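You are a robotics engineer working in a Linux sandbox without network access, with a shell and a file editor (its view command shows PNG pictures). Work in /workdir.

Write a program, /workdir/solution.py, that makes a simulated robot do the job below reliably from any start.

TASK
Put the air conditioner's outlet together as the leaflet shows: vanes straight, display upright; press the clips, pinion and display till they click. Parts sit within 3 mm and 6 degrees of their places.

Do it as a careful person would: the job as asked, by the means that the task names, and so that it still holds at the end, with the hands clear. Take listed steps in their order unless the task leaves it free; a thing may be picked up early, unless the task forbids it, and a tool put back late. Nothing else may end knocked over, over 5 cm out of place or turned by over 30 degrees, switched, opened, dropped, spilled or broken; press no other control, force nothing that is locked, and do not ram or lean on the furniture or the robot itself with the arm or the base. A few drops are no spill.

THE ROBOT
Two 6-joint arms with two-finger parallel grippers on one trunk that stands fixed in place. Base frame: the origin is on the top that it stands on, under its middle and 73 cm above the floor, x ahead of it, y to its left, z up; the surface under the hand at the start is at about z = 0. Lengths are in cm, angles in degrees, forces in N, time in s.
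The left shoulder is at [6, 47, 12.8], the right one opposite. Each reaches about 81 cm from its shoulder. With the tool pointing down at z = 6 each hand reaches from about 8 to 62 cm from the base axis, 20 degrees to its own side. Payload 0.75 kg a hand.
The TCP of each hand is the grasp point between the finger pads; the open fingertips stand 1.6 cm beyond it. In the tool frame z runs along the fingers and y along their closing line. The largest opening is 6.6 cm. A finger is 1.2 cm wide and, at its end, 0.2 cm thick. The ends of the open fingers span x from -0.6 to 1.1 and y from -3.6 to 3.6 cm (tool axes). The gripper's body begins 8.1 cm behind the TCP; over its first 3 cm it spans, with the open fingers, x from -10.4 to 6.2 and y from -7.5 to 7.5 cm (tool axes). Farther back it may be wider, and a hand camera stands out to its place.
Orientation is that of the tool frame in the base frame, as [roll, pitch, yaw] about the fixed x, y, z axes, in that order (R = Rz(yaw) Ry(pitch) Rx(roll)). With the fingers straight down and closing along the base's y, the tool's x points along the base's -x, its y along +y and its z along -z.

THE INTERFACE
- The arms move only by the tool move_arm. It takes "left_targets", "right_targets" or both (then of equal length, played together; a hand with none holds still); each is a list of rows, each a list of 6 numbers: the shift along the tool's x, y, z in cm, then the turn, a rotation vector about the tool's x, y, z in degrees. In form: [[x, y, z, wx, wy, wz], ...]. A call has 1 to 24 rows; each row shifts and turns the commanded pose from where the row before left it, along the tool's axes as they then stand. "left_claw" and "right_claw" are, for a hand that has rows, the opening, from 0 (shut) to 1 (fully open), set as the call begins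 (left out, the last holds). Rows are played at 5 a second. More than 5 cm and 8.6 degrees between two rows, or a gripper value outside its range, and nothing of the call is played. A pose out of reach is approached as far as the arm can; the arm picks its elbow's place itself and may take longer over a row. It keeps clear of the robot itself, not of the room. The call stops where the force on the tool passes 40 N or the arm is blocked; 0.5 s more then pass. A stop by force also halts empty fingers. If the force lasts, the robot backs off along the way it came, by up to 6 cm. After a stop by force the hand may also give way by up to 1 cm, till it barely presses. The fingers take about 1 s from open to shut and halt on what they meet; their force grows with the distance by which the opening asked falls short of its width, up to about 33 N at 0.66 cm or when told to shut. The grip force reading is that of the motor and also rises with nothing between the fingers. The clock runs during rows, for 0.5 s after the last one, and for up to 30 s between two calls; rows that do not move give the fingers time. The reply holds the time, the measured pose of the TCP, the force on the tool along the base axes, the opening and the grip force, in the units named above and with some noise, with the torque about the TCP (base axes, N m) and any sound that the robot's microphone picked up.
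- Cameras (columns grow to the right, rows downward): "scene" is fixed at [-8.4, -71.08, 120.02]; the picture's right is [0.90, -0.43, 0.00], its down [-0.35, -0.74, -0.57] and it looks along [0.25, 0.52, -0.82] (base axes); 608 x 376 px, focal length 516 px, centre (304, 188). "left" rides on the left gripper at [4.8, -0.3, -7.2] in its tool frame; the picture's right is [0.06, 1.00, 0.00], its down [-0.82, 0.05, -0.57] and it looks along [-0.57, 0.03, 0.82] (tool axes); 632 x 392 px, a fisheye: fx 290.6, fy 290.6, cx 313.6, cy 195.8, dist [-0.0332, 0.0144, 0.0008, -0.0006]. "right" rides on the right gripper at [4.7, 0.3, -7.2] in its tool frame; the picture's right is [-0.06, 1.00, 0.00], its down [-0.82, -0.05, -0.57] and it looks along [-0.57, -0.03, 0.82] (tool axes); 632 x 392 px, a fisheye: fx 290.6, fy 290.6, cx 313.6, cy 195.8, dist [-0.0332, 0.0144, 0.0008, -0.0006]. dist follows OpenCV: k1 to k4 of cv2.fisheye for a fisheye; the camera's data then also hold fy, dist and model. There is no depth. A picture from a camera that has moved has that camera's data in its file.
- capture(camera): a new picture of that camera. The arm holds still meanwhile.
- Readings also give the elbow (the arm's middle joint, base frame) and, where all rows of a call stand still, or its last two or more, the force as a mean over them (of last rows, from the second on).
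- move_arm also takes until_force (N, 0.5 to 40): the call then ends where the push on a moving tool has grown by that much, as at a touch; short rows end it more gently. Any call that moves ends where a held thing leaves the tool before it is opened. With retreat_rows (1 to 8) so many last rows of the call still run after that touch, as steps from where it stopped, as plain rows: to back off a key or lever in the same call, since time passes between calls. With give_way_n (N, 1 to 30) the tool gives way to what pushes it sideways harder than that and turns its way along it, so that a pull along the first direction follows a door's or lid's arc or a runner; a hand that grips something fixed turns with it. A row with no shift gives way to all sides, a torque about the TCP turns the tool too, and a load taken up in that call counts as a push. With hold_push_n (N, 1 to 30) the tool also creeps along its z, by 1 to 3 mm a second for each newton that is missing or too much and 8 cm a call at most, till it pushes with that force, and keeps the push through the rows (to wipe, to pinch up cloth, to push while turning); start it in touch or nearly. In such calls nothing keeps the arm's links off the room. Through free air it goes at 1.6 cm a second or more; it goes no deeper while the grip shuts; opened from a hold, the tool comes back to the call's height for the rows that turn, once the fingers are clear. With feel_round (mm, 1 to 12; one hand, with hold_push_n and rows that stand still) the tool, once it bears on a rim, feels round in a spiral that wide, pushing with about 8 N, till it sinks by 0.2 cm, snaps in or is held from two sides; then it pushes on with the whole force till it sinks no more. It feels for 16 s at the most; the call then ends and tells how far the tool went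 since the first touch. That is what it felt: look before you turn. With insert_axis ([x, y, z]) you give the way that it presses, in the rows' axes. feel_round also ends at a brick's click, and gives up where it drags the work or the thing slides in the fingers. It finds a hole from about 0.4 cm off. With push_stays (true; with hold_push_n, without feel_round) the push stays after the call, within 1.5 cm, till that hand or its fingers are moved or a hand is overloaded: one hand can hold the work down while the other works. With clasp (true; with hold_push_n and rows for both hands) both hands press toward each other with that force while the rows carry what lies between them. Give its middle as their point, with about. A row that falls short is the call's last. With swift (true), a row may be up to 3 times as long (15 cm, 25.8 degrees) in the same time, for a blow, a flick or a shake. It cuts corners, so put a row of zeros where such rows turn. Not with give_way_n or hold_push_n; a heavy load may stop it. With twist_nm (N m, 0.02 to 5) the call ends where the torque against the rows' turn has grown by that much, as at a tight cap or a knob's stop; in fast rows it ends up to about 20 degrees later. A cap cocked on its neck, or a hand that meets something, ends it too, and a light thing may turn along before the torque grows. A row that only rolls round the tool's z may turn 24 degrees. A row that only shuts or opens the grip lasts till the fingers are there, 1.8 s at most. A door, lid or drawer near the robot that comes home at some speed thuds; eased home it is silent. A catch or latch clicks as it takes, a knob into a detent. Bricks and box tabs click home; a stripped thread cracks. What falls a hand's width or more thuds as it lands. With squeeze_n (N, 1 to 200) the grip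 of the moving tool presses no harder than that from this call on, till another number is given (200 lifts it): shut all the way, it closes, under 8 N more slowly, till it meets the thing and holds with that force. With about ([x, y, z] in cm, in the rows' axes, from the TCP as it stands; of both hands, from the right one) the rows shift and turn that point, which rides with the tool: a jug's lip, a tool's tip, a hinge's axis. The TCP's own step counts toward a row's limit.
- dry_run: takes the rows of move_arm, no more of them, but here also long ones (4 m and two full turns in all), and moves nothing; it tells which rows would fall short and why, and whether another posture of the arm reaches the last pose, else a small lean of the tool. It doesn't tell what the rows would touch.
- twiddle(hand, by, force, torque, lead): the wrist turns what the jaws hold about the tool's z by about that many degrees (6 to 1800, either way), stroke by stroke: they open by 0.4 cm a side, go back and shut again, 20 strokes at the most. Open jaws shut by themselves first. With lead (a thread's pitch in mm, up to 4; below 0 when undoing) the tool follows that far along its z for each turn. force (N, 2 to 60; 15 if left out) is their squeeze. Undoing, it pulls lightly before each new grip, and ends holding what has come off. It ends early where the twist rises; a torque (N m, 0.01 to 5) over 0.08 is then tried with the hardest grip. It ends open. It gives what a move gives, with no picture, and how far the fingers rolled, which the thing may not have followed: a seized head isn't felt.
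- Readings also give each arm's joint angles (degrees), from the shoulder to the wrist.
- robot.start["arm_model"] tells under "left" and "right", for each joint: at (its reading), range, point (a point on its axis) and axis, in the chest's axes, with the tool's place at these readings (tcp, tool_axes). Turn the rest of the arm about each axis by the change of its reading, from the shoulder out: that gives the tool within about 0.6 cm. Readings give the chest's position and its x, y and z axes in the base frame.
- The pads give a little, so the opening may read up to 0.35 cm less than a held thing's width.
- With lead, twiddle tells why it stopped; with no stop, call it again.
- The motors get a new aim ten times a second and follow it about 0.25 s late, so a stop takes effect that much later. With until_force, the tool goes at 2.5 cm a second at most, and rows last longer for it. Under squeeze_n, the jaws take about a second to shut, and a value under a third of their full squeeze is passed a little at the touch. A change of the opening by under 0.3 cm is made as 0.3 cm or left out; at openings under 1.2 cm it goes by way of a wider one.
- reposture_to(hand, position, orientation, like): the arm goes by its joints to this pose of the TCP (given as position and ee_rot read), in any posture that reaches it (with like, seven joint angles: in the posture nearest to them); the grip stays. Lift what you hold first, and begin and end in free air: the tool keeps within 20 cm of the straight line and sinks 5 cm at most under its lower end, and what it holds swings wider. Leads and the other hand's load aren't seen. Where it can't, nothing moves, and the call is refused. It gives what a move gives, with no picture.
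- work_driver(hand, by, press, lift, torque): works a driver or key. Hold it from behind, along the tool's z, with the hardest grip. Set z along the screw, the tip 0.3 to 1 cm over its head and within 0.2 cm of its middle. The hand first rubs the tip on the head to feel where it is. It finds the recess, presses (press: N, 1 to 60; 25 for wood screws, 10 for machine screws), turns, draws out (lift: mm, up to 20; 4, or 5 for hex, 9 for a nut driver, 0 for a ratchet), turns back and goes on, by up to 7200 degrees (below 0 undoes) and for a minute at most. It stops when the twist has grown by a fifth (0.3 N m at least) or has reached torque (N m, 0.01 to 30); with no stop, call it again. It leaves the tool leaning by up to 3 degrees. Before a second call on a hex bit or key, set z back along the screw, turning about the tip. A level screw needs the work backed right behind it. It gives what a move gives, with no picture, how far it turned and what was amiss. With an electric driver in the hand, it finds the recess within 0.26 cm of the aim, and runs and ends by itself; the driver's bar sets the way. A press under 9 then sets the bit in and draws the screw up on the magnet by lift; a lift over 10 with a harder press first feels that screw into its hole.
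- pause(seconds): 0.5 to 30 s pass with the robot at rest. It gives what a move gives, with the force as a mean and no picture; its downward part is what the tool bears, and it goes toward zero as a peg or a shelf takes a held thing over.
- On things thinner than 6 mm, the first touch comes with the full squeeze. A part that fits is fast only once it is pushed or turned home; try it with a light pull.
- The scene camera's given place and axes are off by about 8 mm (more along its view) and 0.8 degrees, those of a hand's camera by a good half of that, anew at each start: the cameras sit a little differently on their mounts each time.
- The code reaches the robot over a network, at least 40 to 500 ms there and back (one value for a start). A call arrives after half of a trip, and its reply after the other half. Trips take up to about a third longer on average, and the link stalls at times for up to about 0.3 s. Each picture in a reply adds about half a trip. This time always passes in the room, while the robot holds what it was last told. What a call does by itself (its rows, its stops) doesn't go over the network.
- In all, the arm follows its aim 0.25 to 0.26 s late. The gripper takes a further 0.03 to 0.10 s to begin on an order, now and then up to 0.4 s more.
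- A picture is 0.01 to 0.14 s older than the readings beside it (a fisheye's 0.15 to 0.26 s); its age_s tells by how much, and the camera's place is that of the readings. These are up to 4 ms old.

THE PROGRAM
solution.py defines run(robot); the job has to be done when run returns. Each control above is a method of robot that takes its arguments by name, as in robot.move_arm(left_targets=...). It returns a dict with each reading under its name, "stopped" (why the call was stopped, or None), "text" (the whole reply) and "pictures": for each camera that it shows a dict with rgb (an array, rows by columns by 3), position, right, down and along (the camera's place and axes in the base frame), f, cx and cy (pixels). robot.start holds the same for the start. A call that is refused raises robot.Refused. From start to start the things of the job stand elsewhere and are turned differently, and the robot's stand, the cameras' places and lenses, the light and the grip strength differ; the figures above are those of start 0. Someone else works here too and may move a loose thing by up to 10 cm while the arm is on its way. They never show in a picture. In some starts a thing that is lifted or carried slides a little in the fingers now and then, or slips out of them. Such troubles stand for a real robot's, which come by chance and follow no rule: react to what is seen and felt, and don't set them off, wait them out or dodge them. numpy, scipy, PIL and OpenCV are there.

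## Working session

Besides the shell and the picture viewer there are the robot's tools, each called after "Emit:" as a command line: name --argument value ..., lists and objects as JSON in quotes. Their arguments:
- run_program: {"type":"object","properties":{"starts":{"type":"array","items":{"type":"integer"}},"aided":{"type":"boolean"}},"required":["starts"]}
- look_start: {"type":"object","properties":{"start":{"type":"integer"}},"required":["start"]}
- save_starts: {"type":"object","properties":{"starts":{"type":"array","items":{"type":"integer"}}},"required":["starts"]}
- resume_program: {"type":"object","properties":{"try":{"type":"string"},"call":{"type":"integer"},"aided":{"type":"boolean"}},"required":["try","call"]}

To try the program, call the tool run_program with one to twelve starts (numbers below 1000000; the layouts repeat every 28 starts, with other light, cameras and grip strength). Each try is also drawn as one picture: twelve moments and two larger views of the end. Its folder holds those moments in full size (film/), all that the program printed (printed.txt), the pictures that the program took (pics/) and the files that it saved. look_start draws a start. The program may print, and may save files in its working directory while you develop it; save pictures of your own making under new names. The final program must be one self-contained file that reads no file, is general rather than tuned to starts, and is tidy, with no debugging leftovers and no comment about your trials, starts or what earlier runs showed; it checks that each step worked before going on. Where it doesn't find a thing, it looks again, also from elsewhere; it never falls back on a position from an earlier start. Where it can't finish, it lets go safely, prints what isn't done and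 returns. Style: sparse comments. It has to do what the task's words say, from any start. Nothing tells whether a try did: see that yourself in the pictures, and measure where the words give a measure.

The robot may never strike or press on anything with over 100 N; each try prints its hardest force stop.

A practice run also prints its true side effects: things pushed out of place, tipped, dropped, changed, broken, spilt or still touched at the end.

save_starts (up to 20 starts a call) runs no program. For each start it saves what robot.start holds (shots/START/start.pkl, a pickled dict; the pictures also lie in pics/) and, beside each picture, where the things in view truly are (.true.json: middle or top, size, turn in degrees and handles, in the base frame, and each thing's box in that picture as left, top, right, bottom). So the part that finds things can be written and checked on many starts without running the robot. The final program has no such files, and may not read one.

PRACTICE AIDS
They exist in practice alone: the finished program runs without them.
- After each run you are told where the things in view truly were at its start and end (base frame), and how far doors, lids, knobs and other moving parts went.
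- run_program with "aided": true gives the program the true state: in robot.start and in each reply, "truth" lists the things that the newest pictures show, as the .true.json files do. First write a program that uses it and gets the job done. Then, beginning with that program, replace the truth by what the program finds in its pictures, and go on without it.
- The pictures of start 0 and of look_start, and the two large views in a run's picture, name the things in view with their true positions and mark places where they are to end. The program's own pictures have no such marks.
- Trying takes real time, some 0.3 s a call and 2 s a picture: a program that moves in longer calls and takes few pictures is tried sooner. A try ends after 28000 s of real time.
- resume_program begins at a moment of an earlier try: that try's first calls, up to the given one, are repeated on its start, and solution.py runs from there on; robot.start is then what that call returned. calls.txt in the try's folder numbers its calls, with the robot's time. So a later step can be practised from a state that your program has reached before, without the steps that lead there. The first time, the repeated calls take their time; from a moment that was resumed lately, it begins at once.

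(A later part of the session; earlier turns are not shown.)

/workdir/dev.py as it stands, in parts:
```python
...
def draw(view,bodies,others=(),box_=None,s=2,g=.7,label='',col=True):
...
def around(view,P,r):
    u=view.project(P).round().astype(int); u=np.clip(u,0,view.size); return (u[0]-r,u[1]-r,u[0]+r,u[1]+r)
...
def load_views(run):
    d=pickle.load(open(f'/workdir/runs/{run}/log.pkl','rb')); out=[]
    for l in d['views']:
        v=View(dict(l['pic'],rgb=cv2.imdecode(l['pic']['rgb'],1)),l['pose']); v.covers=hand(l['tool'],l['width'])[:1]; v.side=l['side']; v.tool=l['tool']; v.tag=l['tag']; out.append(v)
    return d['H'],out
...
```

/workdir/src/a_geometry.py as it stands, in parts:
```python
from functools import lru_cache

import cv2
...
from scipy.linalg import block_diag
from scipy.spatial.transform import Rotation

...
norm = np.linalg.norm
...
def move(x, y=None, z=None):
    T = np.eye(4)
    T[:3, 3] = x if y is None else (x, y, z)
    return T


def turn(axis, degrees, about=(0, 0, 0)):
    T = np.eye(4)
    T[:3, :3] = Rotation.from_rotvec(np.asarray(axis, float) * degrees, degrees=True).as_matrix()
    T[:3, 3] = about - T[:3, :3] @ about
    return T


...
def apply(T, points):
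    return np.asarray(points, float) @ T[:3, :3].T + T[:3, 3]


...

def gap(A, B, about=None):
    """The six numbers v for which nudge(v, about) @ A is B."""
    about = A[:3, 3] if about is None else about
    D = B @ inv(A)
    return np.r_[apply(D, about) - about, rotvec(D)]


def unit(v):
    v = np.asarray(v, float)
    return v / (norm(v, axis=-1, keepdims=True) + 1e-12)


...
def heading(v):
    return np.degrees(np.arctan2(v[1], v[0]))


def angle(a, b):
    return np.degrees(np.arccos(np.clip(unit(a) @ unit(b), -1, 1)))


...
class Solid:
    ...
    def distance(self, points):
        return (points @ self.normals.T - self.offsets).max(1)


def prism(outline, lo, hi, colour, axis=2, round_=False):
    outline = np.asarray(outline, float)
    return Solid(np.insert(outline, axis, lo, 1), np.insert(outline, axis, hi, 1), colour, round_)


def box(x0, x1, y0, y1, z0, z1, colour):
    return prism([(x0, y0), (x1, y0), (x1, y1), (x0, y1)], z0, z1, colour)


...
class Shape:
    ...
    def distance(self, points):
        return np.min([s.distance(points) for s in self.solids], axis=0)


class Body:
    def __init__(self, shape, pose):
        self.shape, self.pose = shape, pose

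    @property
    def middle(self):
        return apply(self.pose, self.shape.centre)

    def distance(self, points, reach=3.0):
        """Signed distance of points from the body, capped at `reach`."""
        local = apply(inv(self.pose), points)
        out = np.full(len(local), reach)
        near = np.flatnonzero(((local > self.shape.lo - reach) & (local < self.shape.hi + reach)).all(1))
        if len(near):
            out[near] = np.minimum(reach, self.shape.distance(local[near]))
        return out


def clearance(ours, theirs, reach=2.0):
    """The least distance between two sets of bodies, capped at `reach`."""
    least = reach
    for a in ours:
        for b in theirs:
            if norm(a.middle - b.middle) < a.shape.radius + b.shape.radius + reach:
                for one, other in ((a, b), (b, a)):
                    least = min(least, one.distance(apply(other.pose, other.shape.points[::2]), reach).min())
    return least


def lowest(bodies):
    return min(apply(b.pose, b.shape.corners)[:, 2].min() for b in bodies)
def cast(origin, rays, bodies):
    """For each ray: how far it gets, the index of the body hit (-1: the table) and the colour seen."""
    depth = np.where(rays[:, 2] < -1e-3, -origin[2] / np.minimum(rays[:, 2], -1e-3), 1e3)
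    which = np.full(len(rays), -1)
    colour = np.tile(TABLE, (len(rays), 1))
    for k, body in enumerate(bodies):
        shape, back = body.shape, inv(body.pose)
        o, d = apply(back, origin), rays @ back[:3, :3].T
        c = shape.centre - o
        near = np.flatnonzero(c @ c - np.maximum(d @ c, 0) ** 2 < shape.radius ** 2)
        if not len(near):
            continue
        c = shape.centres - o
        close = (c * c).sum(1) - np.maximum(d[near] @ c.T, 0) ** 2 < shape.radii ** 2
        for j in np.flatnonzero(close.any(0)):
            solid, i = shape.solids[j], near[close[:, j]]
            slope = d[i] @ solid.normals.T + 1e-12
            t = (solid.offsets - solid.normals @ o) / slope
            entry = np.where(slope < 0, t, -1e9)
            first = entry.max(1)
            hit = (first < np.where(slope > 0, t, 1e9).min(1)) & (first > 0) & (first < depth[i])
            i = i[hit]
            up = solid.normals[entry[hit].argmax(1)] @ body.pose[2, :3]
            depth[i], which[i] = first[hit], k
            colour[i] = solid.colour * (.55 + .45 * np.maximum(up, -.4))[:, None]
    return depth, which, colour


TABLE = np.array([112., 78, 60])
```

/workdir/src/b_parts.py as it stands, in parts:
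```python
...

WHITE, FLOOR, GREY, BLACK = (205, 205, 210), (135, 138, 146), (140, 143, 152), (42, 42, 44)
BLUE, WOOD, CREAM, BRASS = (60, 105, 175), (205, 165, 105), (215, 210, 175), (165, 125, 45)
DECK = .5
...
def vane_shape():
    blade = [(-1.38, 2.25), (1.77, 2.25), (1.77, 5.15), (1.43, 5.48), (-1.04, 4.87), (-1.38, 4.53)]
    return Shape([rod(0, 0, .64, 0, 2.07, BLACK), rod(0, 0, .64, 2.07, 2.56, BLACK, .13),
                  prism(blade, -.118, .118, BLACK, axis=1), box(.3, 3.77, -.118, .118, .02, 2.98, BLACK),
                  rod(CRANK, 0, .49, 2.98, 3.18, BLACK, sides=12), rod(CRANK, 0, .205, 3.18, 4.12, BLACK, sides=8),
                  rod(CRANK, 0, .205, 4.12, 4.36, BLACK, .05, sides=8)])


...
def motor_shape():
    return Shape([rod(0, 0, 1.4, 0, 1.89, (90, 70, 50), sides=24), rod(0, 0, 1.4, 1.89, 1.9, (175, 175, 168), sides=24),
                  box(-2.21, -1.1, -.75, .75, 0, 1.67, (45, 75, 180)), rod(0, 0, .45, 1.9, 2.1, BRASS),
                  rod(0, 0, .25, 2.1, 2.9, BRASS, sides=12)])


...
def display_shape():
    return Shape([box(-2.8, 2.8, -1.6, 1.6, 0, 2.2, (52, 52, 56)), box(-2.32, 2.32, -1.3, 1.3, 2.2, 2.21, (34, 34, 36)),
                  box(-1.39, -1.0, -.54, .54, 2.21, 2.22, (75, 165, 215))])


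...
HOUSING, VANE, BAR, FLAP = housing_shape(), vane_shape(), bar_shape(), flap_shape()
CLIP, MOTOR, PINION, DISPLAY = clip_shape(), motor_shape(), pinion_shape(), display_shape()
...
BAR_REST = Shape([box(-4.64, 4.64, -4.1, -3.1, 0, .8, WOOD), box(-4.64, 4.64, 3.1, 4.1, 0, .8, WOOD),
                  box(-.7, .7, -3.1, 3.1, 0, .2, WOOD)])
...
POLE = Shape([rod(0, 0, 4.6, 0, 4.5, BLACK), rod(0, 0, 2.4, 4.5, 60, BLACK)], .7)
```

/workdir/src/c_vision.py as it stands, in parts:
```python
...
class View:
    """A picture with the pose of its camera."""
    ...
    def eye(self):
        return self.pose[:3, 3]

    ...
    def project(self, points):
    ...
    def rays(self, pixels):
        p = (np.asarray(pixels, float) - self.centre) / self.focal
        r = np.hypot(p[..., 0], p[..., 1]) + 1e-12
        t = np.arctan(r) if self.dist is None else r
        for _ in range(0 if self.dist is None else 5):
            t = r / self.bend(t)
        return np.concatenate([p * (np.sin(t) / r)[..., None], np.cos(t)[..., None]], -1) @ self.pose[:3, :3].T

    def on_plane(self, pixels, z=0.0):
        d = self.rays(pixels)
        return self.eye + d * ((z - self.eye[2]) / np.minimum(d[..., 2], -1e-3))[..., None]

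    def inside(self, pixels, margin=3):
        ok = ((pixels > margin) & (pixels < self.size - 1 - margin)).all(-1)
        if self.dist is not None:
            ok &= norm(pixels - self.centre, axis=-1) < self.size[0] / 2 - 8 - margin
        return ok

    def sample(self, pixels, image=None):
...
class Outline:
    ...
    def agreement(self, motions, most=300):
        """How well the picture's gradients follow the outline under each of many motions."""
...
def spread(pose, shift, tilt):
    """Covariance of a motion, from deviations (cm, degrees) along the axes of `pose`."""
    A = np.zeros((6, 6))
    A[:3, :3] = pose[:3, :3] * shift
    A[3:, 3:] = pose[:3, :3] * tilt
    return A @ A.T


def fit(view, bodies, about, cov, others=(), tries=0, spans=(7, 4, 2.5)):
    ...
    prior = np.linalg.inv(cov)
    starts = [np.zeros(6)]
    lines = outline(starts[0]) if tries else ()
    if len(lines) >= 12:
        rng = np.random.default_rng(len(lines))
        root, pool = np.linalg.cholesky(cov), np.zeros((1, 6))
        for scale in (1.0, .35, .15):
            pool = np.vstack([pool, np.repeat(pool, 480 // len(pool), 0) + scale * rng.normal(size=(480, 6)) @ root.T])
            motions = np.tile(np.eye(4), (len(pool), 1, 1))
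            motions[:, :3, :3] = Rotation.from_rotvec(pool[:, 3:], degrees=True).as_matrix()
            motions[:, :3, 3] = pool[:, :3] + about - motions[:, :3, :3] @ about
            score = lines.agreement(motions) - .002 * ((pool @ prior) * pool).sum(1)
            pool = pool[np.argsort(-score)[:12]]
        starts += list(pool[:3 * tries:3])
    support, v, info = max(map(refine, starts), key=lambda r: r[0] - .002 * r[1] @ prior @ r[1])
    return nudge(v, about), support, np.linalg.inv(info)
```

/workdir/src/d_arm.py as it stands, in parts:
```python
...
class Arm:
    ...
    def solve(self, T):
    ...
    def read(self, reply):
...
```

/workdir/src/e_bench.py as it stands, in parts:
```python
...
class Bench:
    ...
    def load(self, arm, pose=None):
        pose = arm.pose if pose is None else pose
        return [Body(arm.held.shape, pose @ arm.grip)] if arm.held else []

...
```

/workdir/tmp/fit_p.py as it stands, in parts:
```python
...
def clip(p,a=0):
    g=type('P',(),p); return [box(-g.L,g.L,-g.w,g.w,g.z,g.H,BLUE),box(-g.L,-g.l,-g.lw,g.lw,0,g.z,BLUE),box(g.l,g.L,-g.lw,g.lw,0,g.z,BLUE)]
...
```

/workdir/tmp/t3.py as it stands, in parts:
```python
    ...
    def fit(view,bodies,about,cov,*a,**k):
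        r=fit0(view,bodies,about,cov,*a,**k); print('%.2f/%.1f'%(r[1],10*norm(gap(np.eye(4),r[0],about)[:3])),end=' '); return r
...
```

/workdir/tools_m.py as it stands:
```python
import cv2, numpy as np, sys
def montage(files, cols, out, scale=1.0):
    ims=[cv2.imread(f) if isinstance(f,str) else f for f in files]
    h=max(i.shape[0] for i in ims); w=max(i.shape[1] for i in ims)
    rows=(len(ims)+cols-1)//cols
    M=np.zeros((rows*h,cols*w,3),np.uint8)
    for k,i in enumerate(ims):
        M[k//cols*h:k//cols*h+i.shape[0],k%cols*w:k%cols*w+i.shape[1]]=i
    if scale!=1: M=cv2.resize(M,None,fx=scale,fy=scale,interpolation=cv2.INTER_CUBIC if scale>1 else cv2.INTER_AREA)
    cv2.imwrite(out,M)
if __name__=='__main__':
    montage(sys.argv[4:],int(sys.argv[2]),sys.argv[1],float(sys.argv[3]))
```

View /workdir/tmp/m.png

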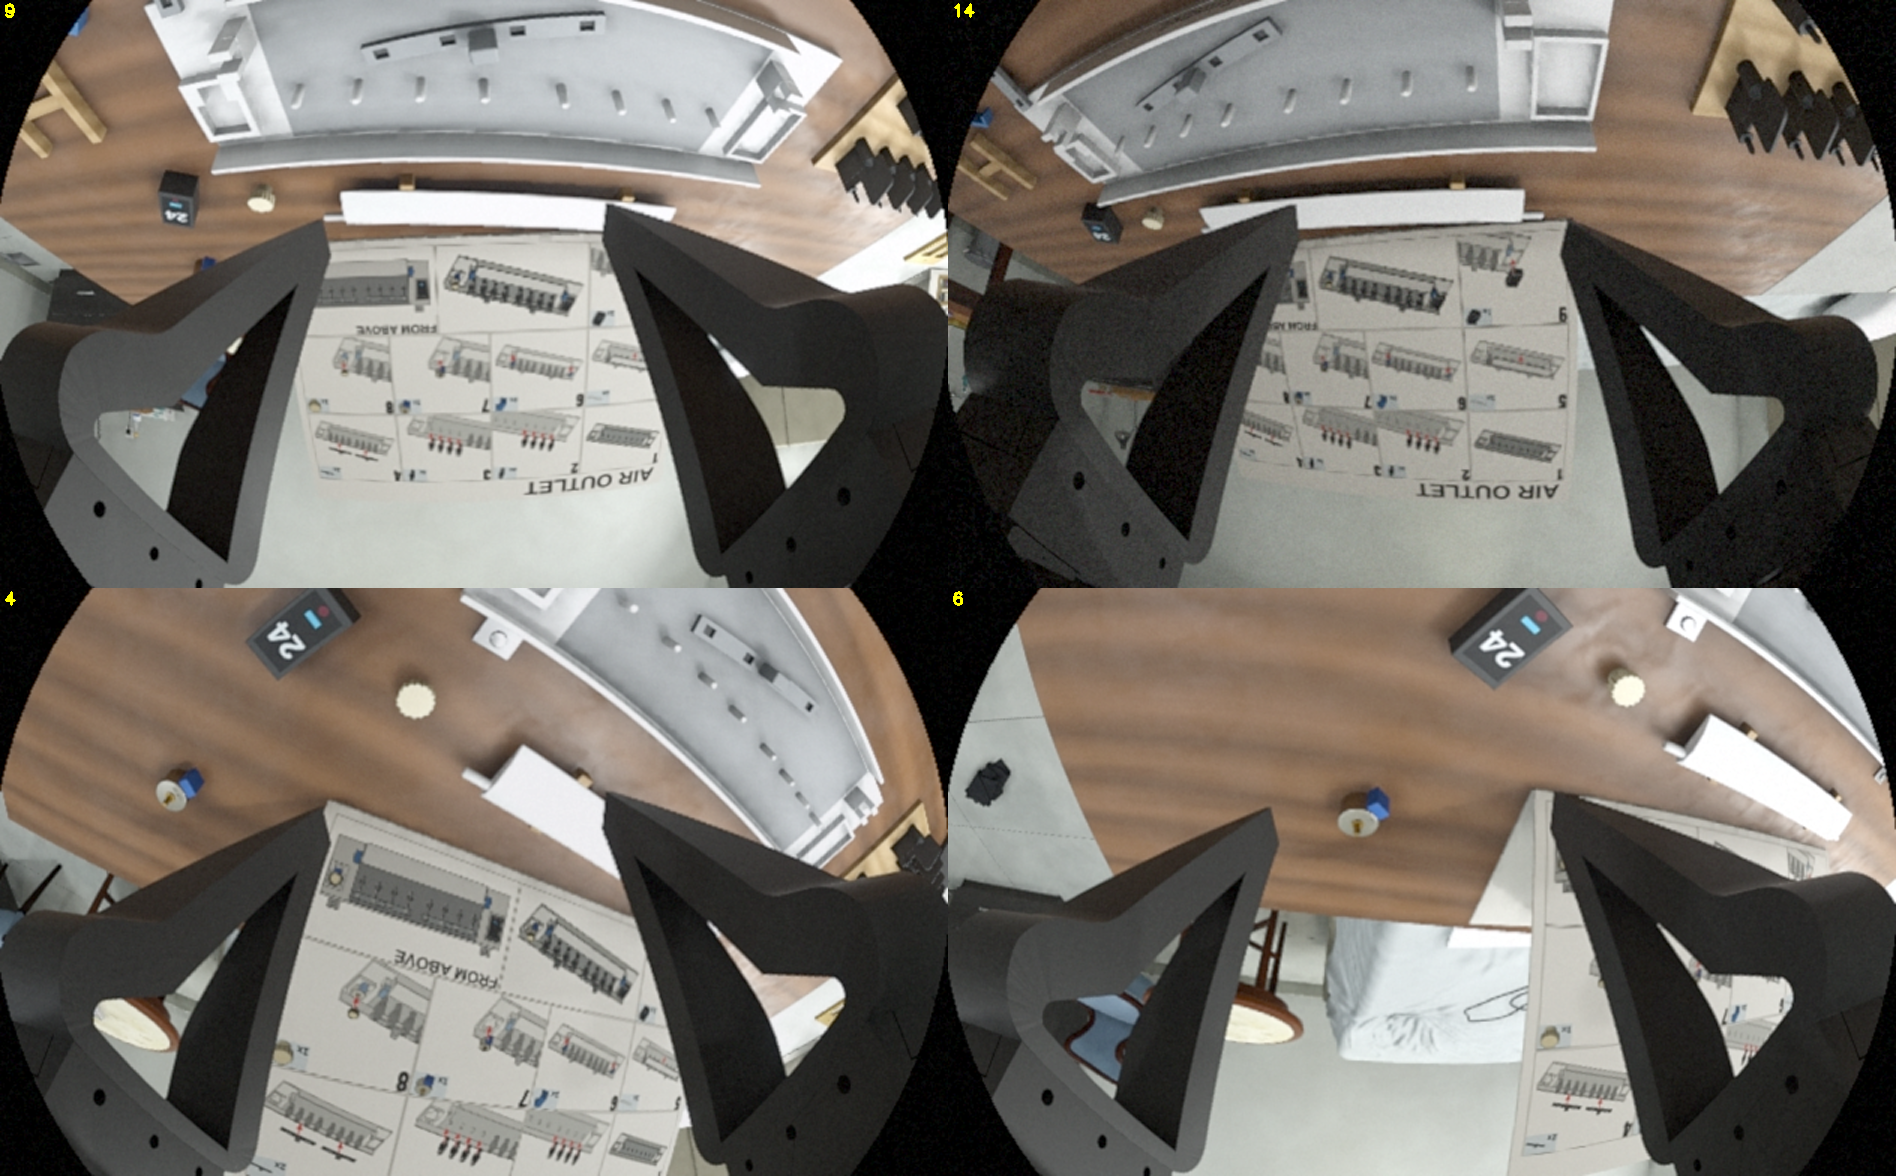

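```bash
cd /workdir && export OMP_NUM_THREADS=1 OPENBLAS_NUM_THREADS=1 && cat >> dev.py <<'E'
def tri(*obs):
    A=np.zeros((3,3)); b=np.zeros(3)
    for v,p in obs:
        d=v.rays(np.array(p,float)); M=np.eye(3)-np.outer(d,d); A+=M; b+=M@v.eye
    return np.linalg.solve(A,b)
def scene(start):
    return View(pickle.load(open(f'/workdir/shots/{start}/start.pkl','rb'))['pictures']['scene'])
E
python3 -c "
exec(open('dev.py').read())
H,vs=load_views('016_start9')
k=lambda x,y:(x/1.5,y/1.5)
print(H[:3,3],heading(H[:3,0]))
print('bl',vs[14].on_plane(np.array(k(1566-948,222))))
print('br',vs[4].on_plane(np.array(k(330,800-588))),vs[6].on_plane(np.array(k(1535-948,790-588))))
print('back',vs[6].on_plane(np.array(k(1450-948,945-588))))
print('tl',tri((vs[9],k(668,497)),(vs[14],k(1570-948,505))))
ims=[draw(scene(s),[],box_=(300,0,608,300),s=2,label=s) for s in (9,3,13,20,21,26)]
for r in ('016_start1','016_start13','016_start7'):
  H,vs=load_views(r)
montage(ims,3,'tmp/m.png',1)
"
```

```text
[29.06 -3.53  0.  ] 2.7031280259080566
bl [48.31 17.85  0.  ]
br [ 53.   -23.12   0.  ] [ 53.13 -23.04   0.  ]
back [ 77.31 -21.27   0.  ]
tl [59.7  19.7  27.01]
```

View /workdir/tmp/m.png

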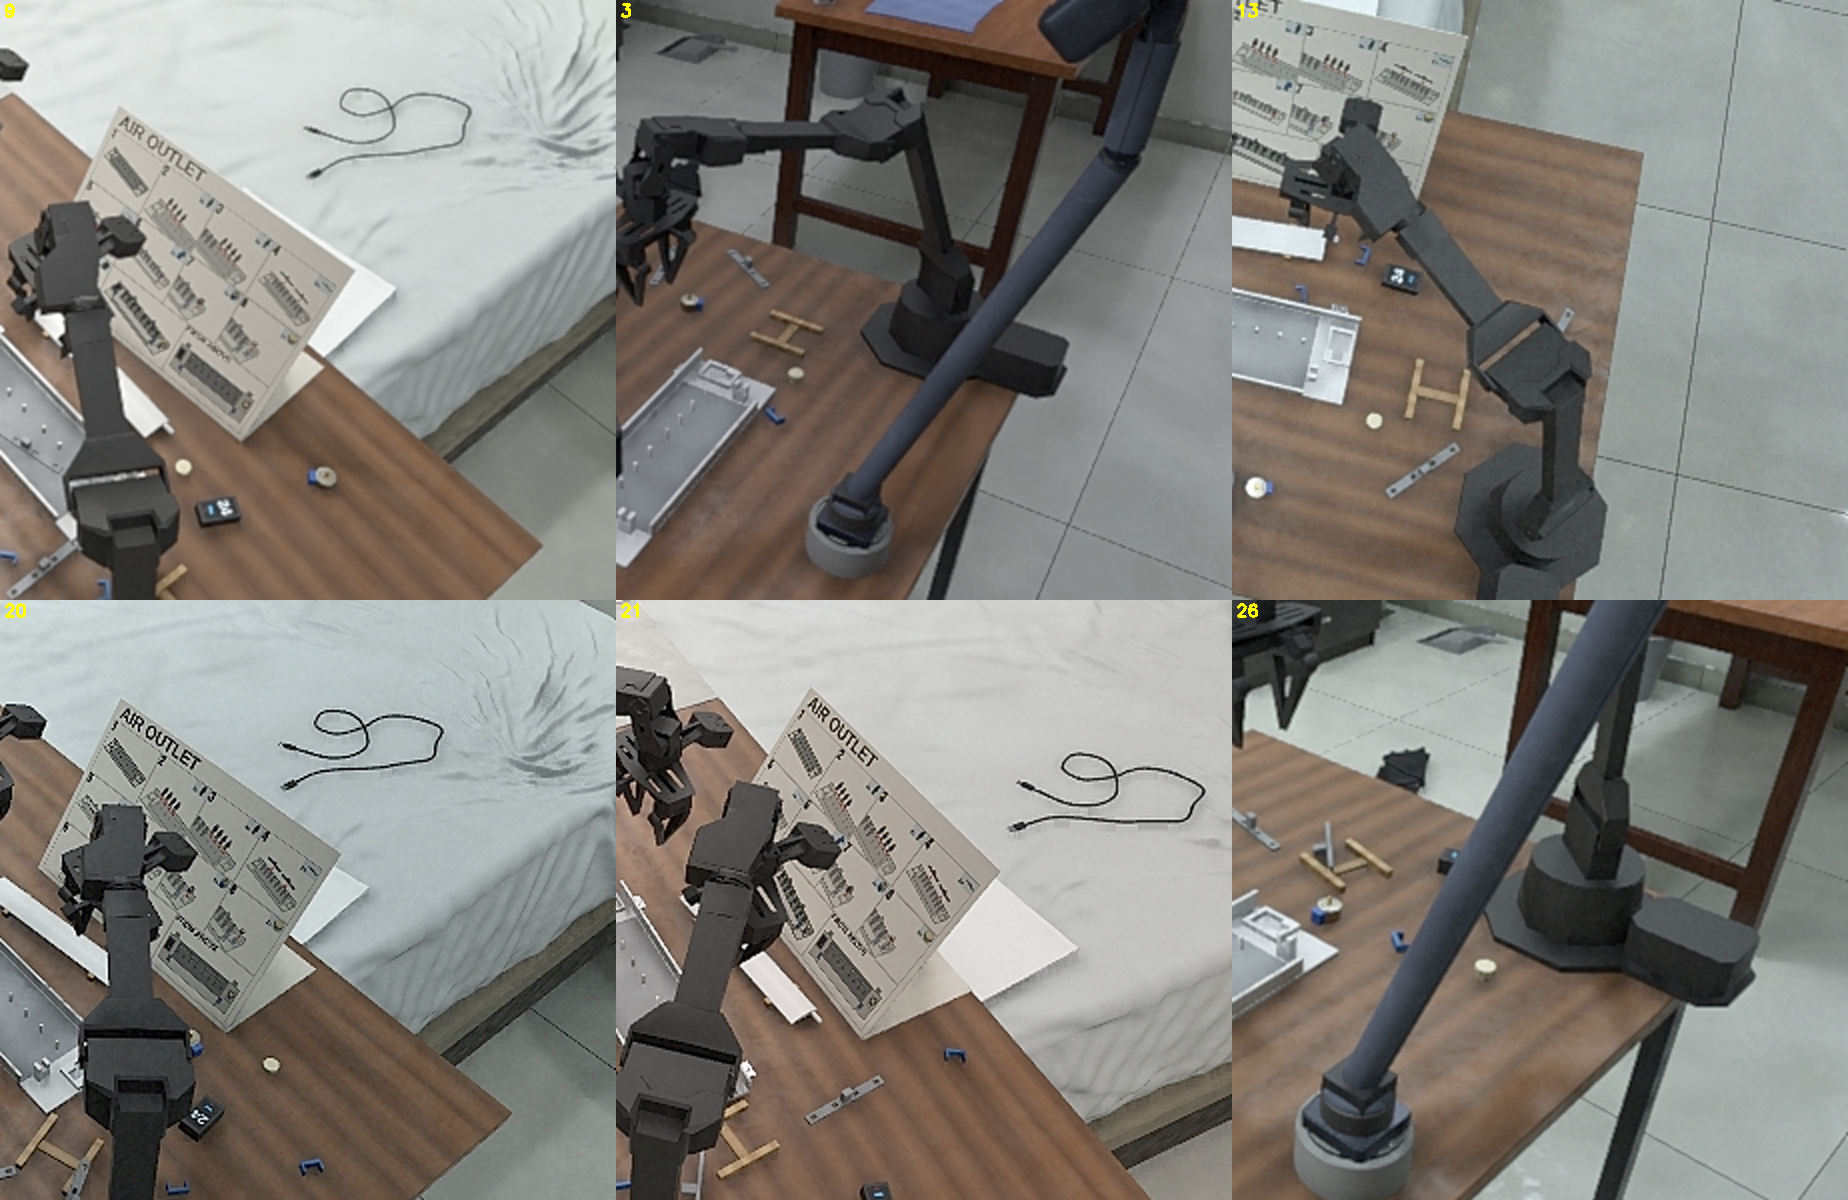

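```bash
cd /workdir && export OMP_NUM_THREADS=1 OPENBLAS_NUM_THREADS=1 && python3 - <<'E'
import re
p='src/a_geometry.py'; s=open(p).read()
s=s.replace("from functools import lru_cache\n","from functools import cached_property, lru_cache\n")
s=s.replace("from scipy.spatial.transform","from scipy.spatial import ConvexHull\nfrom scipy.spatial.transform")
s=s.replace('''def gap(A, B''','''def nudges(v, about):
    out = np.tile(np.eye(4), (len(v), 1, 1))
    out[:, :3, :3] = Rotation.from_rotvec(v[:, 3:], degrees=True).as_matrix()
    out[:, :3, 3] = v[:, :3] + about - (out[:, :3, :3] @ np.asarray(about)[..., None])[..., 0]
    return out


def align(a, b):
    """The least turn that takes direction a to direction b."""
    axis = np.cross(a, b)
    return turn(unit(axis if norm(axis) > 1e-6 else np.cross(a, (.6, .8, 0) if abs(a[2]) > .1 else Z)), angle(a, b))


def gap(A, B''')
s=s.replace('''        return np.min([s.distance(points) for s in self.solids], axis=0)

''','''        return np.min([s.distance(points) for s in self.solids], axis=0)

    @cached_property
    def skin(self):
        """Points spread over the surface, with their normals, their colours and the area each stands for."""
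        rng, found = np.random.default_rng(0), []
        hulls = [ConvexHull(s.corners) for s in self.solids]
        shares = np.array([h.area for h in hulls]) ** .7
        for solid, hull, share in zip(self.solids, hulls, shares / shares.sum()):
            facets, n = hull.points[hull.simplices], int(900 * share) + 1
            areas = norm(np.cross(facets[:, 1] - facets[:, 0], facets[:, 2] - facets[:, 0]), axis=1)
            i = np.searchsorted(areas.cumsum() / areas.sum(), (np.arange(n) + .5) / n)
            points = (rng.dirichlet((1, 1, 1), n)[..., None] * facets[i]).sum(1)
            found.append(np.c_[points, hull.equations[i, :3], np.tile([*solid.colour, hull.area / n], (n, 1))])
        found = rng.permutation(np.vstack(found))
        found = found[self.distance(found[:, :3] + .005 * found[:, 3:6]) > 0]
        return found[:, :3], found[:, 3:6], found[:, 6:9], found[:, 9]

    @cached_property
    def stances(self):
        """The poses in which it can lie on a table, and how likely each is."""
        volumes = [ConvexHull(s.corners).volume for s in self.solids]
        middle = np.average([s.corners.mean(0) for s in self.solids], 0, volumes)
        planes = ConvexHull(self.corners).equations
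        poses, odds = [], []
        for plane in np.unique(planes.round(5), axis=0):
            height = -plane[:3] @ middle - plane[3]
            if (planes @ [*(middle + height * plane[:3]), 1]).max() < 1e-3:
                poses.append(move(0, 0, height) @ align(plane[:3], -Z) @ move(-middle))
                odds.append(ConvexHull(apply(poses[-1], self.corners)[self.corners @ plane[:3] + plane[3] > -.02, :2]).volume)
        return np.array(poses), np.sqrt(odds) / np.sqrt(odds).sum()

''')
s=s.replace('''solid.colour * (.55 + .45 * np.maximum(up, -.4))[:, None]
    return depth, which, colour
''','''shaded(solid.colour, up)
    return depth, which, colour


def shaded(colour, up):
    return colour * (.55 + .45 * np.maximum(up, -.4))[..., None]
''')
open(p,'w').write(s)
p='src/c_vision.py'; s=open(p).read()
s=s.replace('''            motions = np.tile(np.eye(4), (len(pool), 1, 1))
            motions[:, :3, :3] = Rotation.from_rotvec(pool[:, 3:], degrees=True).as_matrix()
            motions[:, :3, 3] = pool[:, :3] + about - motions[:, :3, :3] @ about
            score = lines.agreement(motions)''','''            score = lines.agreement(nudges(pool, about))''')
open(p,'w').write(s)
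E
sed -i 's/^def align(a, b)/def swivel(a, b)/; s/@ align(plane/@ swivel(plane/' src/a_geometry.py
cat tmp/col.py | head -60; python3 -c "
exec(open('dev.py').read())
for n in 'VANE BAR FLAP CLIP MOTOR PINION DISPLAY'.split():
    S=globals()[n]; P,o=S.stances; print(n,len(S.skin[0]),[(p[2,:3].round(2).tolist(),round(k,2)) for p,k in zip(P,o)][:8],len(P))
"
```

```text
exec(open('/workdir/dev.py').read())
from collections import defaultdict
def logc(c): c=np.log(c+6.); return np.stack([c[...,0]-c[...,1],c[...,2]-c[...,1],c[...,1]],-1)
def at(shape,centre,R): return move(np.array(centre)-apply(R,shape.centre))@R
S=defaultdict(list); ims=[]
for s in (1,7,9,10,13,16,21,27):
    H,V=load_views(f'016_start{s}'); th=truth(s); off=None; pairs=[]
    for v in V:
        px=np.stack(np.meshgrid(np.arange(4,632,6),np.arange(4,392,6)),-1).reshape(-1,2).astype(float); px=px[v.inside(px)]
        d,w,c=cast(v.eye,v.rays(px),[Body(HOUSING,H)]+v.covers); p=v.eye+v.rays(px)*d[:,None]; L=logc(v.sample(px))
        tab=(w==-1)&(p[:,0]>0)&(p[:,0]<48)&(abs(p[:,1])<50); v.tab=np.median(L[tab],0); v.tabL=L[tab]; v.hous=L[w==0]
    for side in ('left','right'):
        tint=np.median(np.vstack([v.hous for v in V if v.side==side]),0); tint[2]=0
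        print(s,side,'tint',tint,'table',np.median([v.tab for v in V if v.side==side],0)-tint,np.std([v.tab for v in V if v.side==side],0))
        for v in V:
            if v.side==side: v.base=tint+[0,0,v.tab[2]]; S['table'].append(v.tabL-v.base); S['housing'].append(v.hous-v.base)
    off=np.eye(4)
    for t in sorted(th,key=lambda t:t['name']!='louvre flap' and t['name']!='display module'):
        n=t['name']; y=t['yaw']
        if n=='link bar' and t['tilt']==0 and t['centre'][2]<1.3: sh,Rs=BAR,[turn(Z,y+90)]
        elif n=='swing motor': sh,Rs=MOTOR,[turn(Z,y+90),turn(Z,y-90)]
        elif n=='display module': sh,Rs=DISPLAY,[turn(Z,y+90),turn(Z,y-90)]
        elif n=='drive pinion': sh,Rs=PINION,[np.eye(4)]
        elif n=='bearing clip': sh,Rs=CLIP,[turn(Z,y+a)@turn(X,90) for a in (0,90,180,270)]
        elif n=='air vane': sh,Rs=VANE,[turn(Z,y+90)]
        elif n=='louvre flap': sh,Rs=FLAP,[turn(Z,y+90)]
        else: continue
        c=np.array(t['centre']); ok=[v for v in V if v.inside(v.project(c),25) and cast(v.eye,unit(c-v.eye)[None],v.covers)[1][0]<0 and norm(v.eye-c)<34]
        if not ok or (n=='air vane' and np.random.rand()<.7): continue
        v=min(ok,key=lambda v:norm(v.eye-c)); best=(0,)
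        for R in Rs:
            T=at(sh,c,R); D,sup,_=fit(v,[Body(sh,T)],c,spread(np.eye(4),[.9,.9,.05],[.5,.5,2]),tries=4); best=max(best,(sup,D@T),key=lambda r:r[0])
        if best[0]<.3: continue
        b=Body(sh,best[1]); print('   ',n,'%.2f'%best[0],(b.middle-c),'yaw-truth %.0f'%wrap(heading(b.pose[:3,0])-y))
        ims.append(draw(v,[b],box_=around(v,b.middle,40),s=2,label='%d %.2f'%(s,best[0])))
        if best[0]<.6: continue
        u=v.project(apply(b.pose,sh.corners)); px=np.stack(np.meshgrid(np.arange(u[:,0].min(),u[:,0].max()),np.arange(u[:,1].min(),u[:,1].max())),-1); m=px.shape[:2]; px=px.reshape(-1,2)
        for sol in sh.solids: pass
        d,w,col=cast(v.eye,v.rays(px),[b]+v.covers); p=apply(inv(b.pose),v.eye+v.rays(px)*d[:,None]); k=np.argmin([abs(so.distance(p)) for so in sh.solids],0)
        key=np.where(w==0,np.array([so.colour.sum() for so in sh.solids])[k],0).reshape(m).astype(np.float32); core=(cv2.erode(key,np.ones((3,3)))==cv2.dilate(key,np.ones((3,3)))).ravel()&(w==0)&v.inside(px)
        for kk in np.unique(key.ravel()[core]): S[n,int(kk)].append(logc(v.sample(px[core&(key.ravel()==kk)]))-v.base)
for k,a in S.items():
    a=np.vstack(a); print(k,len(a),np.percentile(a,[5,50,95],axis=0).T.round(2).tolist())
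montage(ims[:88],11,'/workdir/tmp/m.png')
VANE 777 [([0.95, 0.0, 0.31], np.float64(0.03)), ([0.24, 0.0, -0.97], np.float64(0.04)), ([0.0, 0.0, 1.0], np.float64(0.07)), ([-0.01, 0.0, 1.0], np.float64(0.11)), ([-0.01, -0.0, 1.0], np.float64(0.11)), ([-0.01, 0.0, 1.0], np.float64(0.11)), ([-0.01, 0.0, 1.0], np.float64(0.11)), ([-0.01, -0.0, 1.0], np.float64(0.11))] 13
BAR 672 [([1.0, 0.0, -0.1], np.float64(0.21)), ([0.0, 0.34, -0.94], np.float64(0.14)), ([0.0, 0.0, 1.0], np.float64(0.23)), ([-0.0, -0.0, -1.0], np.float64(0.06)), ([0.0, -0.34, -0.94], np.float64(0.14)), ([-1.0, 0.0, -0.1], np.float64(0.21))] 6
FLAP 893 [([0.3, 0.0, -0.95], np.float64(0.37)), ([0.02, 0.0, 1.0], np.float64(0.48)), ([-1.0, 0.0, 0.0], np.float64(0.15))] 3
CLIP 835 [([1.0, 0.0, 0.0], np.float64(0.13)), ([0.0, 1.0, 0.0], np.float64(0.2)), ([0.0, 0.0, 1.0], np.float64(0.17)), ([-0.0, -0.0, -1.0], np.float64(0.17)), ([0.0, -1.0, 0.0], np.float64(0.2)), ([-1.0, 0.0, 0.0], np.float64(0.13))] 6
MOTOR 588 [([1.0, 0.0, 0.0], np.float64(0.09)), ([0.53, 0.0, -0.85], np.float64(0.08)), ([0.31, 0.95, 0.0], np.float64(0.1)), ([0.31, -0.95, 0.0], np.float64(0.1)), ([0.3, 0.59, -0.75], np.float64(0.07)), ([0.3, -0.59, -0.75], np.float64(0.07)), ([0.0, 0.0, 1.0], np.float64(0.16)), ([-0.61, 0.25, -0.75], np.float64(0.03))] 15
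PINION 767 [([0.99, 0.13, 0.0], np.float64(0.01)), ([0.99, -0.13, 0.0], np.float64(0.01)), ([0.92, 0.38, 0.0], np.float64(0.01)), ([0.92, -0.38, 0.0], np.float64(0.01)), ([0.89, 0.12, 0.44], np.float64(0.01)), ([0.89, -0.12, 0.44], np.float64(0.01)), ([0.87, 0.17, 0.45], np.float64(0.01)), ([0.87, -0.17, 0.45], np.float64(0.01))] 66
DISPLAY 663 [([1.0, 0.0, 0.0], np.float64(0.13)), ([0.0, 1.0, 0.0], np.float64(0.17)), ([0.0, 0.0, 1.0], np.float64(0.21)), ([0.0, -1.0, 0.0], np.float64(0.17)), ([-0.0, 0.0, -1.0], np.float64(0.19)), ([-1.0, 0.0, 0.0], np.float64(0.13))] 6
```

```bash
cd /workdir && export OMP_NUM_THREADS=1 OPENBLAS_NUM_THREADS=1 && python3 - <<'E'
p='src/b_parts.py'; s=open(p).read()
s=s.replace('''WHITE, FLOOR, GREY, BLACK = (205, 205, 210), (135, 138, 146), (140, 143, 152), (42, 42, 44)
BLUE, WOOD, CREAM, BRASS = (60, 105, 175), (205, 165, 105), (215, 210, 175), (165, 125, 45)''','''WHITE, FLOOR, GREY, BLACK = (200, 200, 200), (130, 132, 136), (130, 132, 136), (43, 40, 36)
BLUE, WOOD, CREAM, BRASS = (76, 113, 163), (185, 150, 98), (202, 190, 161), (143, 110, 54)''')
s=s.replace("box(.3, 3.77, -.118, .118, .02, 2.98","box(.3, 3.77, -.118, .118, 0, 2.98")
s=s.replace("(90, 70, 50)","(71, 48, 30)").replace("(175, 175, 168)","(152, 147, 132)").replace("(45, 75, 180)","(42, 64, 116)")
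s=s.replace("0, 2.2, (52, 52, 56))","0, 2.2, (46, 46, 46))").replace("(75, 165, 215)","(95, 166, 194)")
s=s.replace("PALM = ","LEAFLET = Shape([prism([(0, 0), (12, 27.5), (13, 0)], -20.7, 20.7, (230, 222, 210), axis=1),\n                 box(13, 25, -20.7, 20.7, 0, .2, WHITE)], .7)\nPALM = ")
open(p,'w').write(s)
p='src/a_geometry.py'; s=open(p).read()
s=s.replace("[112., 78, 60]","[105., 78, 60]")
open(p,'w').write(s)
E
cat > src/cc_find.py <<'E'


# ---------------------------------------------------------------- finding things by colour

def tones(rgb):
    """Redness, blueness and brightness, on a log scale."""
    c = np.log(np.asarray(rgb, np.float32) + 6)
    return np.stack([c[..., 0] - c[..., 1], c[..., 2] - c[..., 1], c[..., 1]], -1)


def likeness(seen, expected):
    hue = norm(expected[..., :2], axis=-1)
    off = seen - expected
    along = (off[..., :2] * expected[..., :2]).sum(-1) / (hue + .05)
    loose = .055 + .08 * hue + .1 * np.clip(4 - expected[..., 2], 0, 1)
    d = (off[..., 0] ** 2 + off[..., 1] ** 2 - .75 * along ** 2) / loose ** 2 + (off[..., 2] / .3) ** 2
    return 1 / (1 + (d / 6) ** 2)


class Finder:
    """Looks in one view for things that stand out from the table and the housing."""

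    def __init__(self, view, tint, housing, known):
        self.view, self.known, self.rng = view, [housing, *known], np.random.default_rng(0)
        self.pixels = np.stack(np.meshgrid(*[np.arange(0., n, 2) for n in view.size]), -1)
        rays = view.rays(self.pixels.reshape(-1, 2))
        depth, which, colour = cast(view.eye, rays, self.known + view.covers)
        spot = (view.eye + rays * depth[:, None]).reshape(*self.pixels.shape[:2], 3)
        which, shade = which.reshape(spot.shape[:2]), tones(colour)[:, 2].reshape(spot.shape[:2])
        seen = tones(view.image) - tint
        coarse = seen[::2, ::2]
        near = view.inside(self.pixels, 4) & (norm(spot - view.eye, axis=-1) < 55) & (abs(spot[..., 0] - 31) < 39) \
            & (abs(spot[..., 1]) < 62)
        table = near & (which < 0) & (coarse[..., 0] - coarse[..., 1] > .2)
        floor = near & (which == 0) & (abs(shade - tones(FLOOR)[2]) < .001)
        levels = np.r_[coarse[table, 2] - tones(TABLE)[2], coarse[floor, 2] - tones(FLOOR)[2], 0]
        seen[..., 2] -= np.median(levels)

        def full(mask):
            return cv2.resize(mask.astype(np.float32), tuple(view.size), interpolation=cv2.INTER_NEAREST)

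        def shrunk(mask, n):
            return cv2.erode(mask.astype(np.uint8), np.ones((n, n), np.uint8)) > 0

        red, blue, bright = np.moveaxis(seen - (0, 0, tones(TABLE)[2]), -1, 0)
        d = (np.minimum(red - blue - .3 + .25 * np.clip(bright, 0, .5), 0) / .06) ** 2 + (np.minimum(red + blue + .03, 0) / .04) ** 2 \
            + (np.maximum(bright - .35, 0) / .15) ** 2 + (np.minimum(bright + .6, 0) / .2) ** 2
        usual = 1 / (1 + (d / 4) ** 2)
        if floor.sum() > 50:
            level = np.where(floor, coarse[..., 2], np.median(coarse[floor, 2]))
            level = full(cv2.medianBlur(np.clip(level * 40, 0, 255).astype(np.uint8), 25)) / 40
            d = ((seen[..., 2] - level) / .1) ** 2 + (norm(seen[..., :2] - tones(FLOOR)[:2], axis=-1) / .08) ** 2
            usual = np.where(full(floor) > 0, 1 / (1 + (d / 4) ** 2), usual)
        self.open = shrunk(near & (which < 0), 3) | shrunk(floor, 3)
        self.ground = np.where(floor, spot[..., 2], 0)
        self.maps = np.dstack([seen, usual]).astype(np.float32)
        self.weight = full(self.open)

    def score(self, shape, poses, most=120):
        """For each pose, the share of the shape's outline that is filled with its colours, less that which is not."""
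        points, normals, colours, areas = (a[:most] for a in shape.skin)
        turns = poses[:, :3, :3].transpose(0, 2, 1)
        points, normals = points @ turns + poses[:, None, :3, 3], normals @ turns
        look = self.view.eye - points
        shown = np.maximum((look * normals).sum(2), 0) * areas / norm(look, axis=2) ** 3
        pixels = self.view.project(points)
        seen = self.view.sample(pixels, self.maps)
        like = likeness(seen[..., :3], tones(shaded(colours, normals[..., 2])))
        gain = ((like * (2 - seen[..., 3]) - 1) * shown * self.view.sample(pixels, self.weight)).sum(1)
        return gain / shown.sum(1) ** .5 / shown.sum(1).mean() ** .5

    def patches(self, shape, around, reach):
        """Groups of pixels that have the shape's colours and are unlike their surroundings."""
        coarse = self.maps[::2, ::2]
        _, _, colours, areas = shape.skin
        kinds = [c for c in np.unique(colours, axis=0) if areas[(colours == c).all(1)].sum() > .1 * areas.sum()]
        like = np.max([likeness(coarse[..., :3], tones(shaded(c, np.array(up)))) for c in kinds for up in (0, 1)], 0)
        mask = (like * (1 - coarse[..., 3]) > .5) & self.open
        if around is not None:
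            mask &= norm(self.view.on_plane(self.pixels, around[2]) - around, axis=-1) < reach
        count, labels = cv2.connectedComponents(cv2.dilate(mask.astype(np.uint8), np.ones((2, 2), np.uint8)))
        sizes = np.bincount(labels[mask], minlength=count)
        return [np.argwhere(mask & (labels == k)) for k in np.argsort(-sizes)[:10] if sizes[k] >= 6]

    def guesses(self, shape, stances, patch, n, prop):
        rng, (poses, odds) = self.rng, stances
        v = np.c_[np.zeros((n, 5)), rng.uniform(-180, 180, n)]
        poses = nudges(v, 0 * X) @ poses[rng.choice(len(poses), n, p=odds)]
        if prop:
            lean = np.c_[np.zeros((n, 3)), rng.normal(0, prop, (n, 2)), np.zeros(n)] * (rng.random((n, 1)) < .5)
            poses = nudges(lean, 0 * X) @ poses
        row, column = patch[rng.integers(len(patch), size=n)].T
        poses[:, 2, 3] = self.ground[row, column] - (poses[:, 2, :3] @ shape.corners.T).min(1)
        points = (poses[:, :3, :3] @ shape.skin[0][rng.integers(len(shape.skin[0]), size=n), :, None])[..., 0]
        poses[:, :2, 3] = (self.view.on_plane(self.pixels[row, column], points[:, 2] + poses[:, 2, 3]) - points)[:, :2]
        return poses

    def climb(self, shape, poses, prop):
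        size = np.array([.3, .3, .03 * prop, .3 * prop, .3 * prop, 25 / (1 + shape.radius)]) * (1 + shape.radius / 8)
        for scale in (1.5, 1, .7, .45, .3):
            poses = np.repeat(poses, 100 // len(poses), 0)
            v = self.rng.normal(size=(len(poses), 6)) * size * scale
            v[::10] = 0
            poses = nudges(v, poses[:, :3, :3] @ shape.centre + poses[:, :3, 3]) @ poses
            poses[:, 2, 3] -= np.minimum((poses[:, 2, :3] @ shape.corners.T).min(1) + poses[:, 2, 3], 0)
            scores = self.score(shape, poses)
            poses = poses[np.argsort(-scores)[:5]]
        return poses[0]

    def tally(self, body):
        """How well a body's colours match the picture's, and how much of it is in sight."""
        corners = self.view.project(apply(body.pose, body.shape.corners))
        (u0, v0), (u1, v1) = corners.min(0), corners.max(0)
        pixels = np.stack(np.meshgrid(np.linspace(u0, u1, 45), np.linspace(v0, v1, 45)), -1).reshape(-1, 2)
        rays = self.view.rays(pixels)
        _, which, colour = cast(self.view.eye, rays, [body])
        pixels, rays, colour = pixels[which == 0], rays[which == 0], colour[which == 0]
        shown = self.view.inside(pixels) & (cast(self.view.eye, rays, [body, *self.known, *self.view.covers])[1] == 0)
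        if shown.sum() < 10:
            return 0.0, 0.0
        return likeness(self.view.sample(pixels[shown], self.maps)[:, :3], tones(colour[shown])).mean(), shown.mean()

    def search(self, shape, stances, prop=0, around=None, reach=0, most=3):
        """Sightings of a shape, as (merit, pose), the best first."""
        starts = []
        for patch in self.patches(shape, around, reach):
            poses = self.guesses(shape, stances, patch, int(np.clip(4 * len(patch), 150, 800) * (1 + bool(prop))), prop)
            scores = self.score(shape, poses, 70)
            starts.append((scores.max(), poses[np.argsort(-scores)[:10]]))
        found = []
        for _, poses in sorted(starts, key=lambda s: -s[0])[:most]:
            pose = self.climb(shape, poses, prop)
            if self.score(shape, pose[None], 400)[0] > .03:
                found.append(max((self.check(shape, T, prop) for T in (pose, turn(Z, 180, apply(pose, shape.centre)) @ pose)),
                                 key=lambda f: f[0]))
        return sorted(found, key=lambda f: -f[0])

    def check(self, shape, pose, prop):
        cov = spread(np.eye(4), [.25, .25, .1 + .03 * prop], [1 + .2 * prop, 1 + .2 * prop, 2 + 15 / shape.radius])
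        D, support, _ = fit(self.view, [Body(shape, pose)], apply(pose, shape.centre), cov, self.known, tries=1, spans=(4, 2.5))
        match, shown = self.tally(Body(shape, D @ pose))
        return support * match * min(1, shown / .7), D @ pose, support, match, shown
E
cat > tmp/det.py <<'E'
exec(open('/workdir/dev.py').read())
def tint_of(H,V):
    out=[]
    for v in V:
        P,N,C,A=HOUSING.skin; P=apply(H,P[N[:,2]>.9]); px=v.project(P); d,w,c=cast(v.eye,unit(P-v.eye),[Body(HOUSING,H)]+v.covers); ok=v.inside(px)&(w==0)
        out.append(tones(v.sample(px[ok]))-tones(c[ok]))
    return np.median(np.vstack(out),0)*(1,1,0)
one=lambda *T:(np.array(T),np.ones(len(T))/len(T))
I=np.eye(4)
KINDS=dict(flap=(FLAP,one(I),3),rest=(BAR_REST,one(I),0),display=(DISPLAY,one(I),0),motor=(MOTOR,one(I),0),pinion=(PINION,one(I),0),clip=(CLIP,one(turn(X,90)),0),bar=(BAR,one(I,I,turn(Y,96)),8))
if __name__=='__main__':
  s=int(sys.argv[1]); H,V=load_views(f'016_start{s}'); tints={h:tint_of(H,[v for v in V if v.side==h]) for h in ('left','right')}; print(tints)
  ims=[]; us=[]
  for i,v in enumerate(V):
    t=time.process_time(); F=Finder(v,tints[v.side],Body(HOUSING,H),[Body(POLE,I),Body(LEAFLET,move(50.7,-2.6,0)@turn(Z,6.6))] if s==9 else [Body(POLE,I)]); t1=time.process_time()-t
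    us.append(np.dstack([F.maps[...,3]*255*F.weight,F.maps[...,3]*255*F.weight,255*(1-F.weight)*.4+F.maps[...,3]*255*F.weight]).astype(np.uint8))
    bs=[]
    for k,(S,st,prop) in KINDS.items():
        for f in F.search(S,st,prop):
            if f[0]>.15: print(i,k,np.array([f[0],*f[2:]]),apply(f[1],S.centre),'%.0f'%heading(f[1][:3,0]),'%.0f'%angle(f[1][:3,2],Z))
            if f[0]>.35: bs.append(Body(S,f[1]))
    print('   t %.2f %.2f'%(t1,time.process_time()-t))
    ims.append(draw(v,bs,s=1,label=i))
  montage(ims,4,'tmp/m.png',.75); montage(us,4,'tmp/m2.png',.6)
E
python3 tmp/det.py 9
```

```text
Traceback (most recent call last):
  File "/workdir/tmp/det.py", line 12, in <module>
    s=int(sys.argv[1]); H,V=load_views(f'016_start{s}'); tints={h:tint_of(H,[v for v in V if v.side==h]) for h in ('left','right')}; print(tints)
                                                                  ~~~~~~~^^^^^^^^^^^^^^^^^^^^^^^^^^^^^^^
  File "/workdir/tmp/det.py", line 6, in tint_of
    out.append(tones(v.sample(px[ok]))-tones(c[ok]))
               ^^^^^
NameError: name 'tones' is not defined. Did you mean: 'None'?
```

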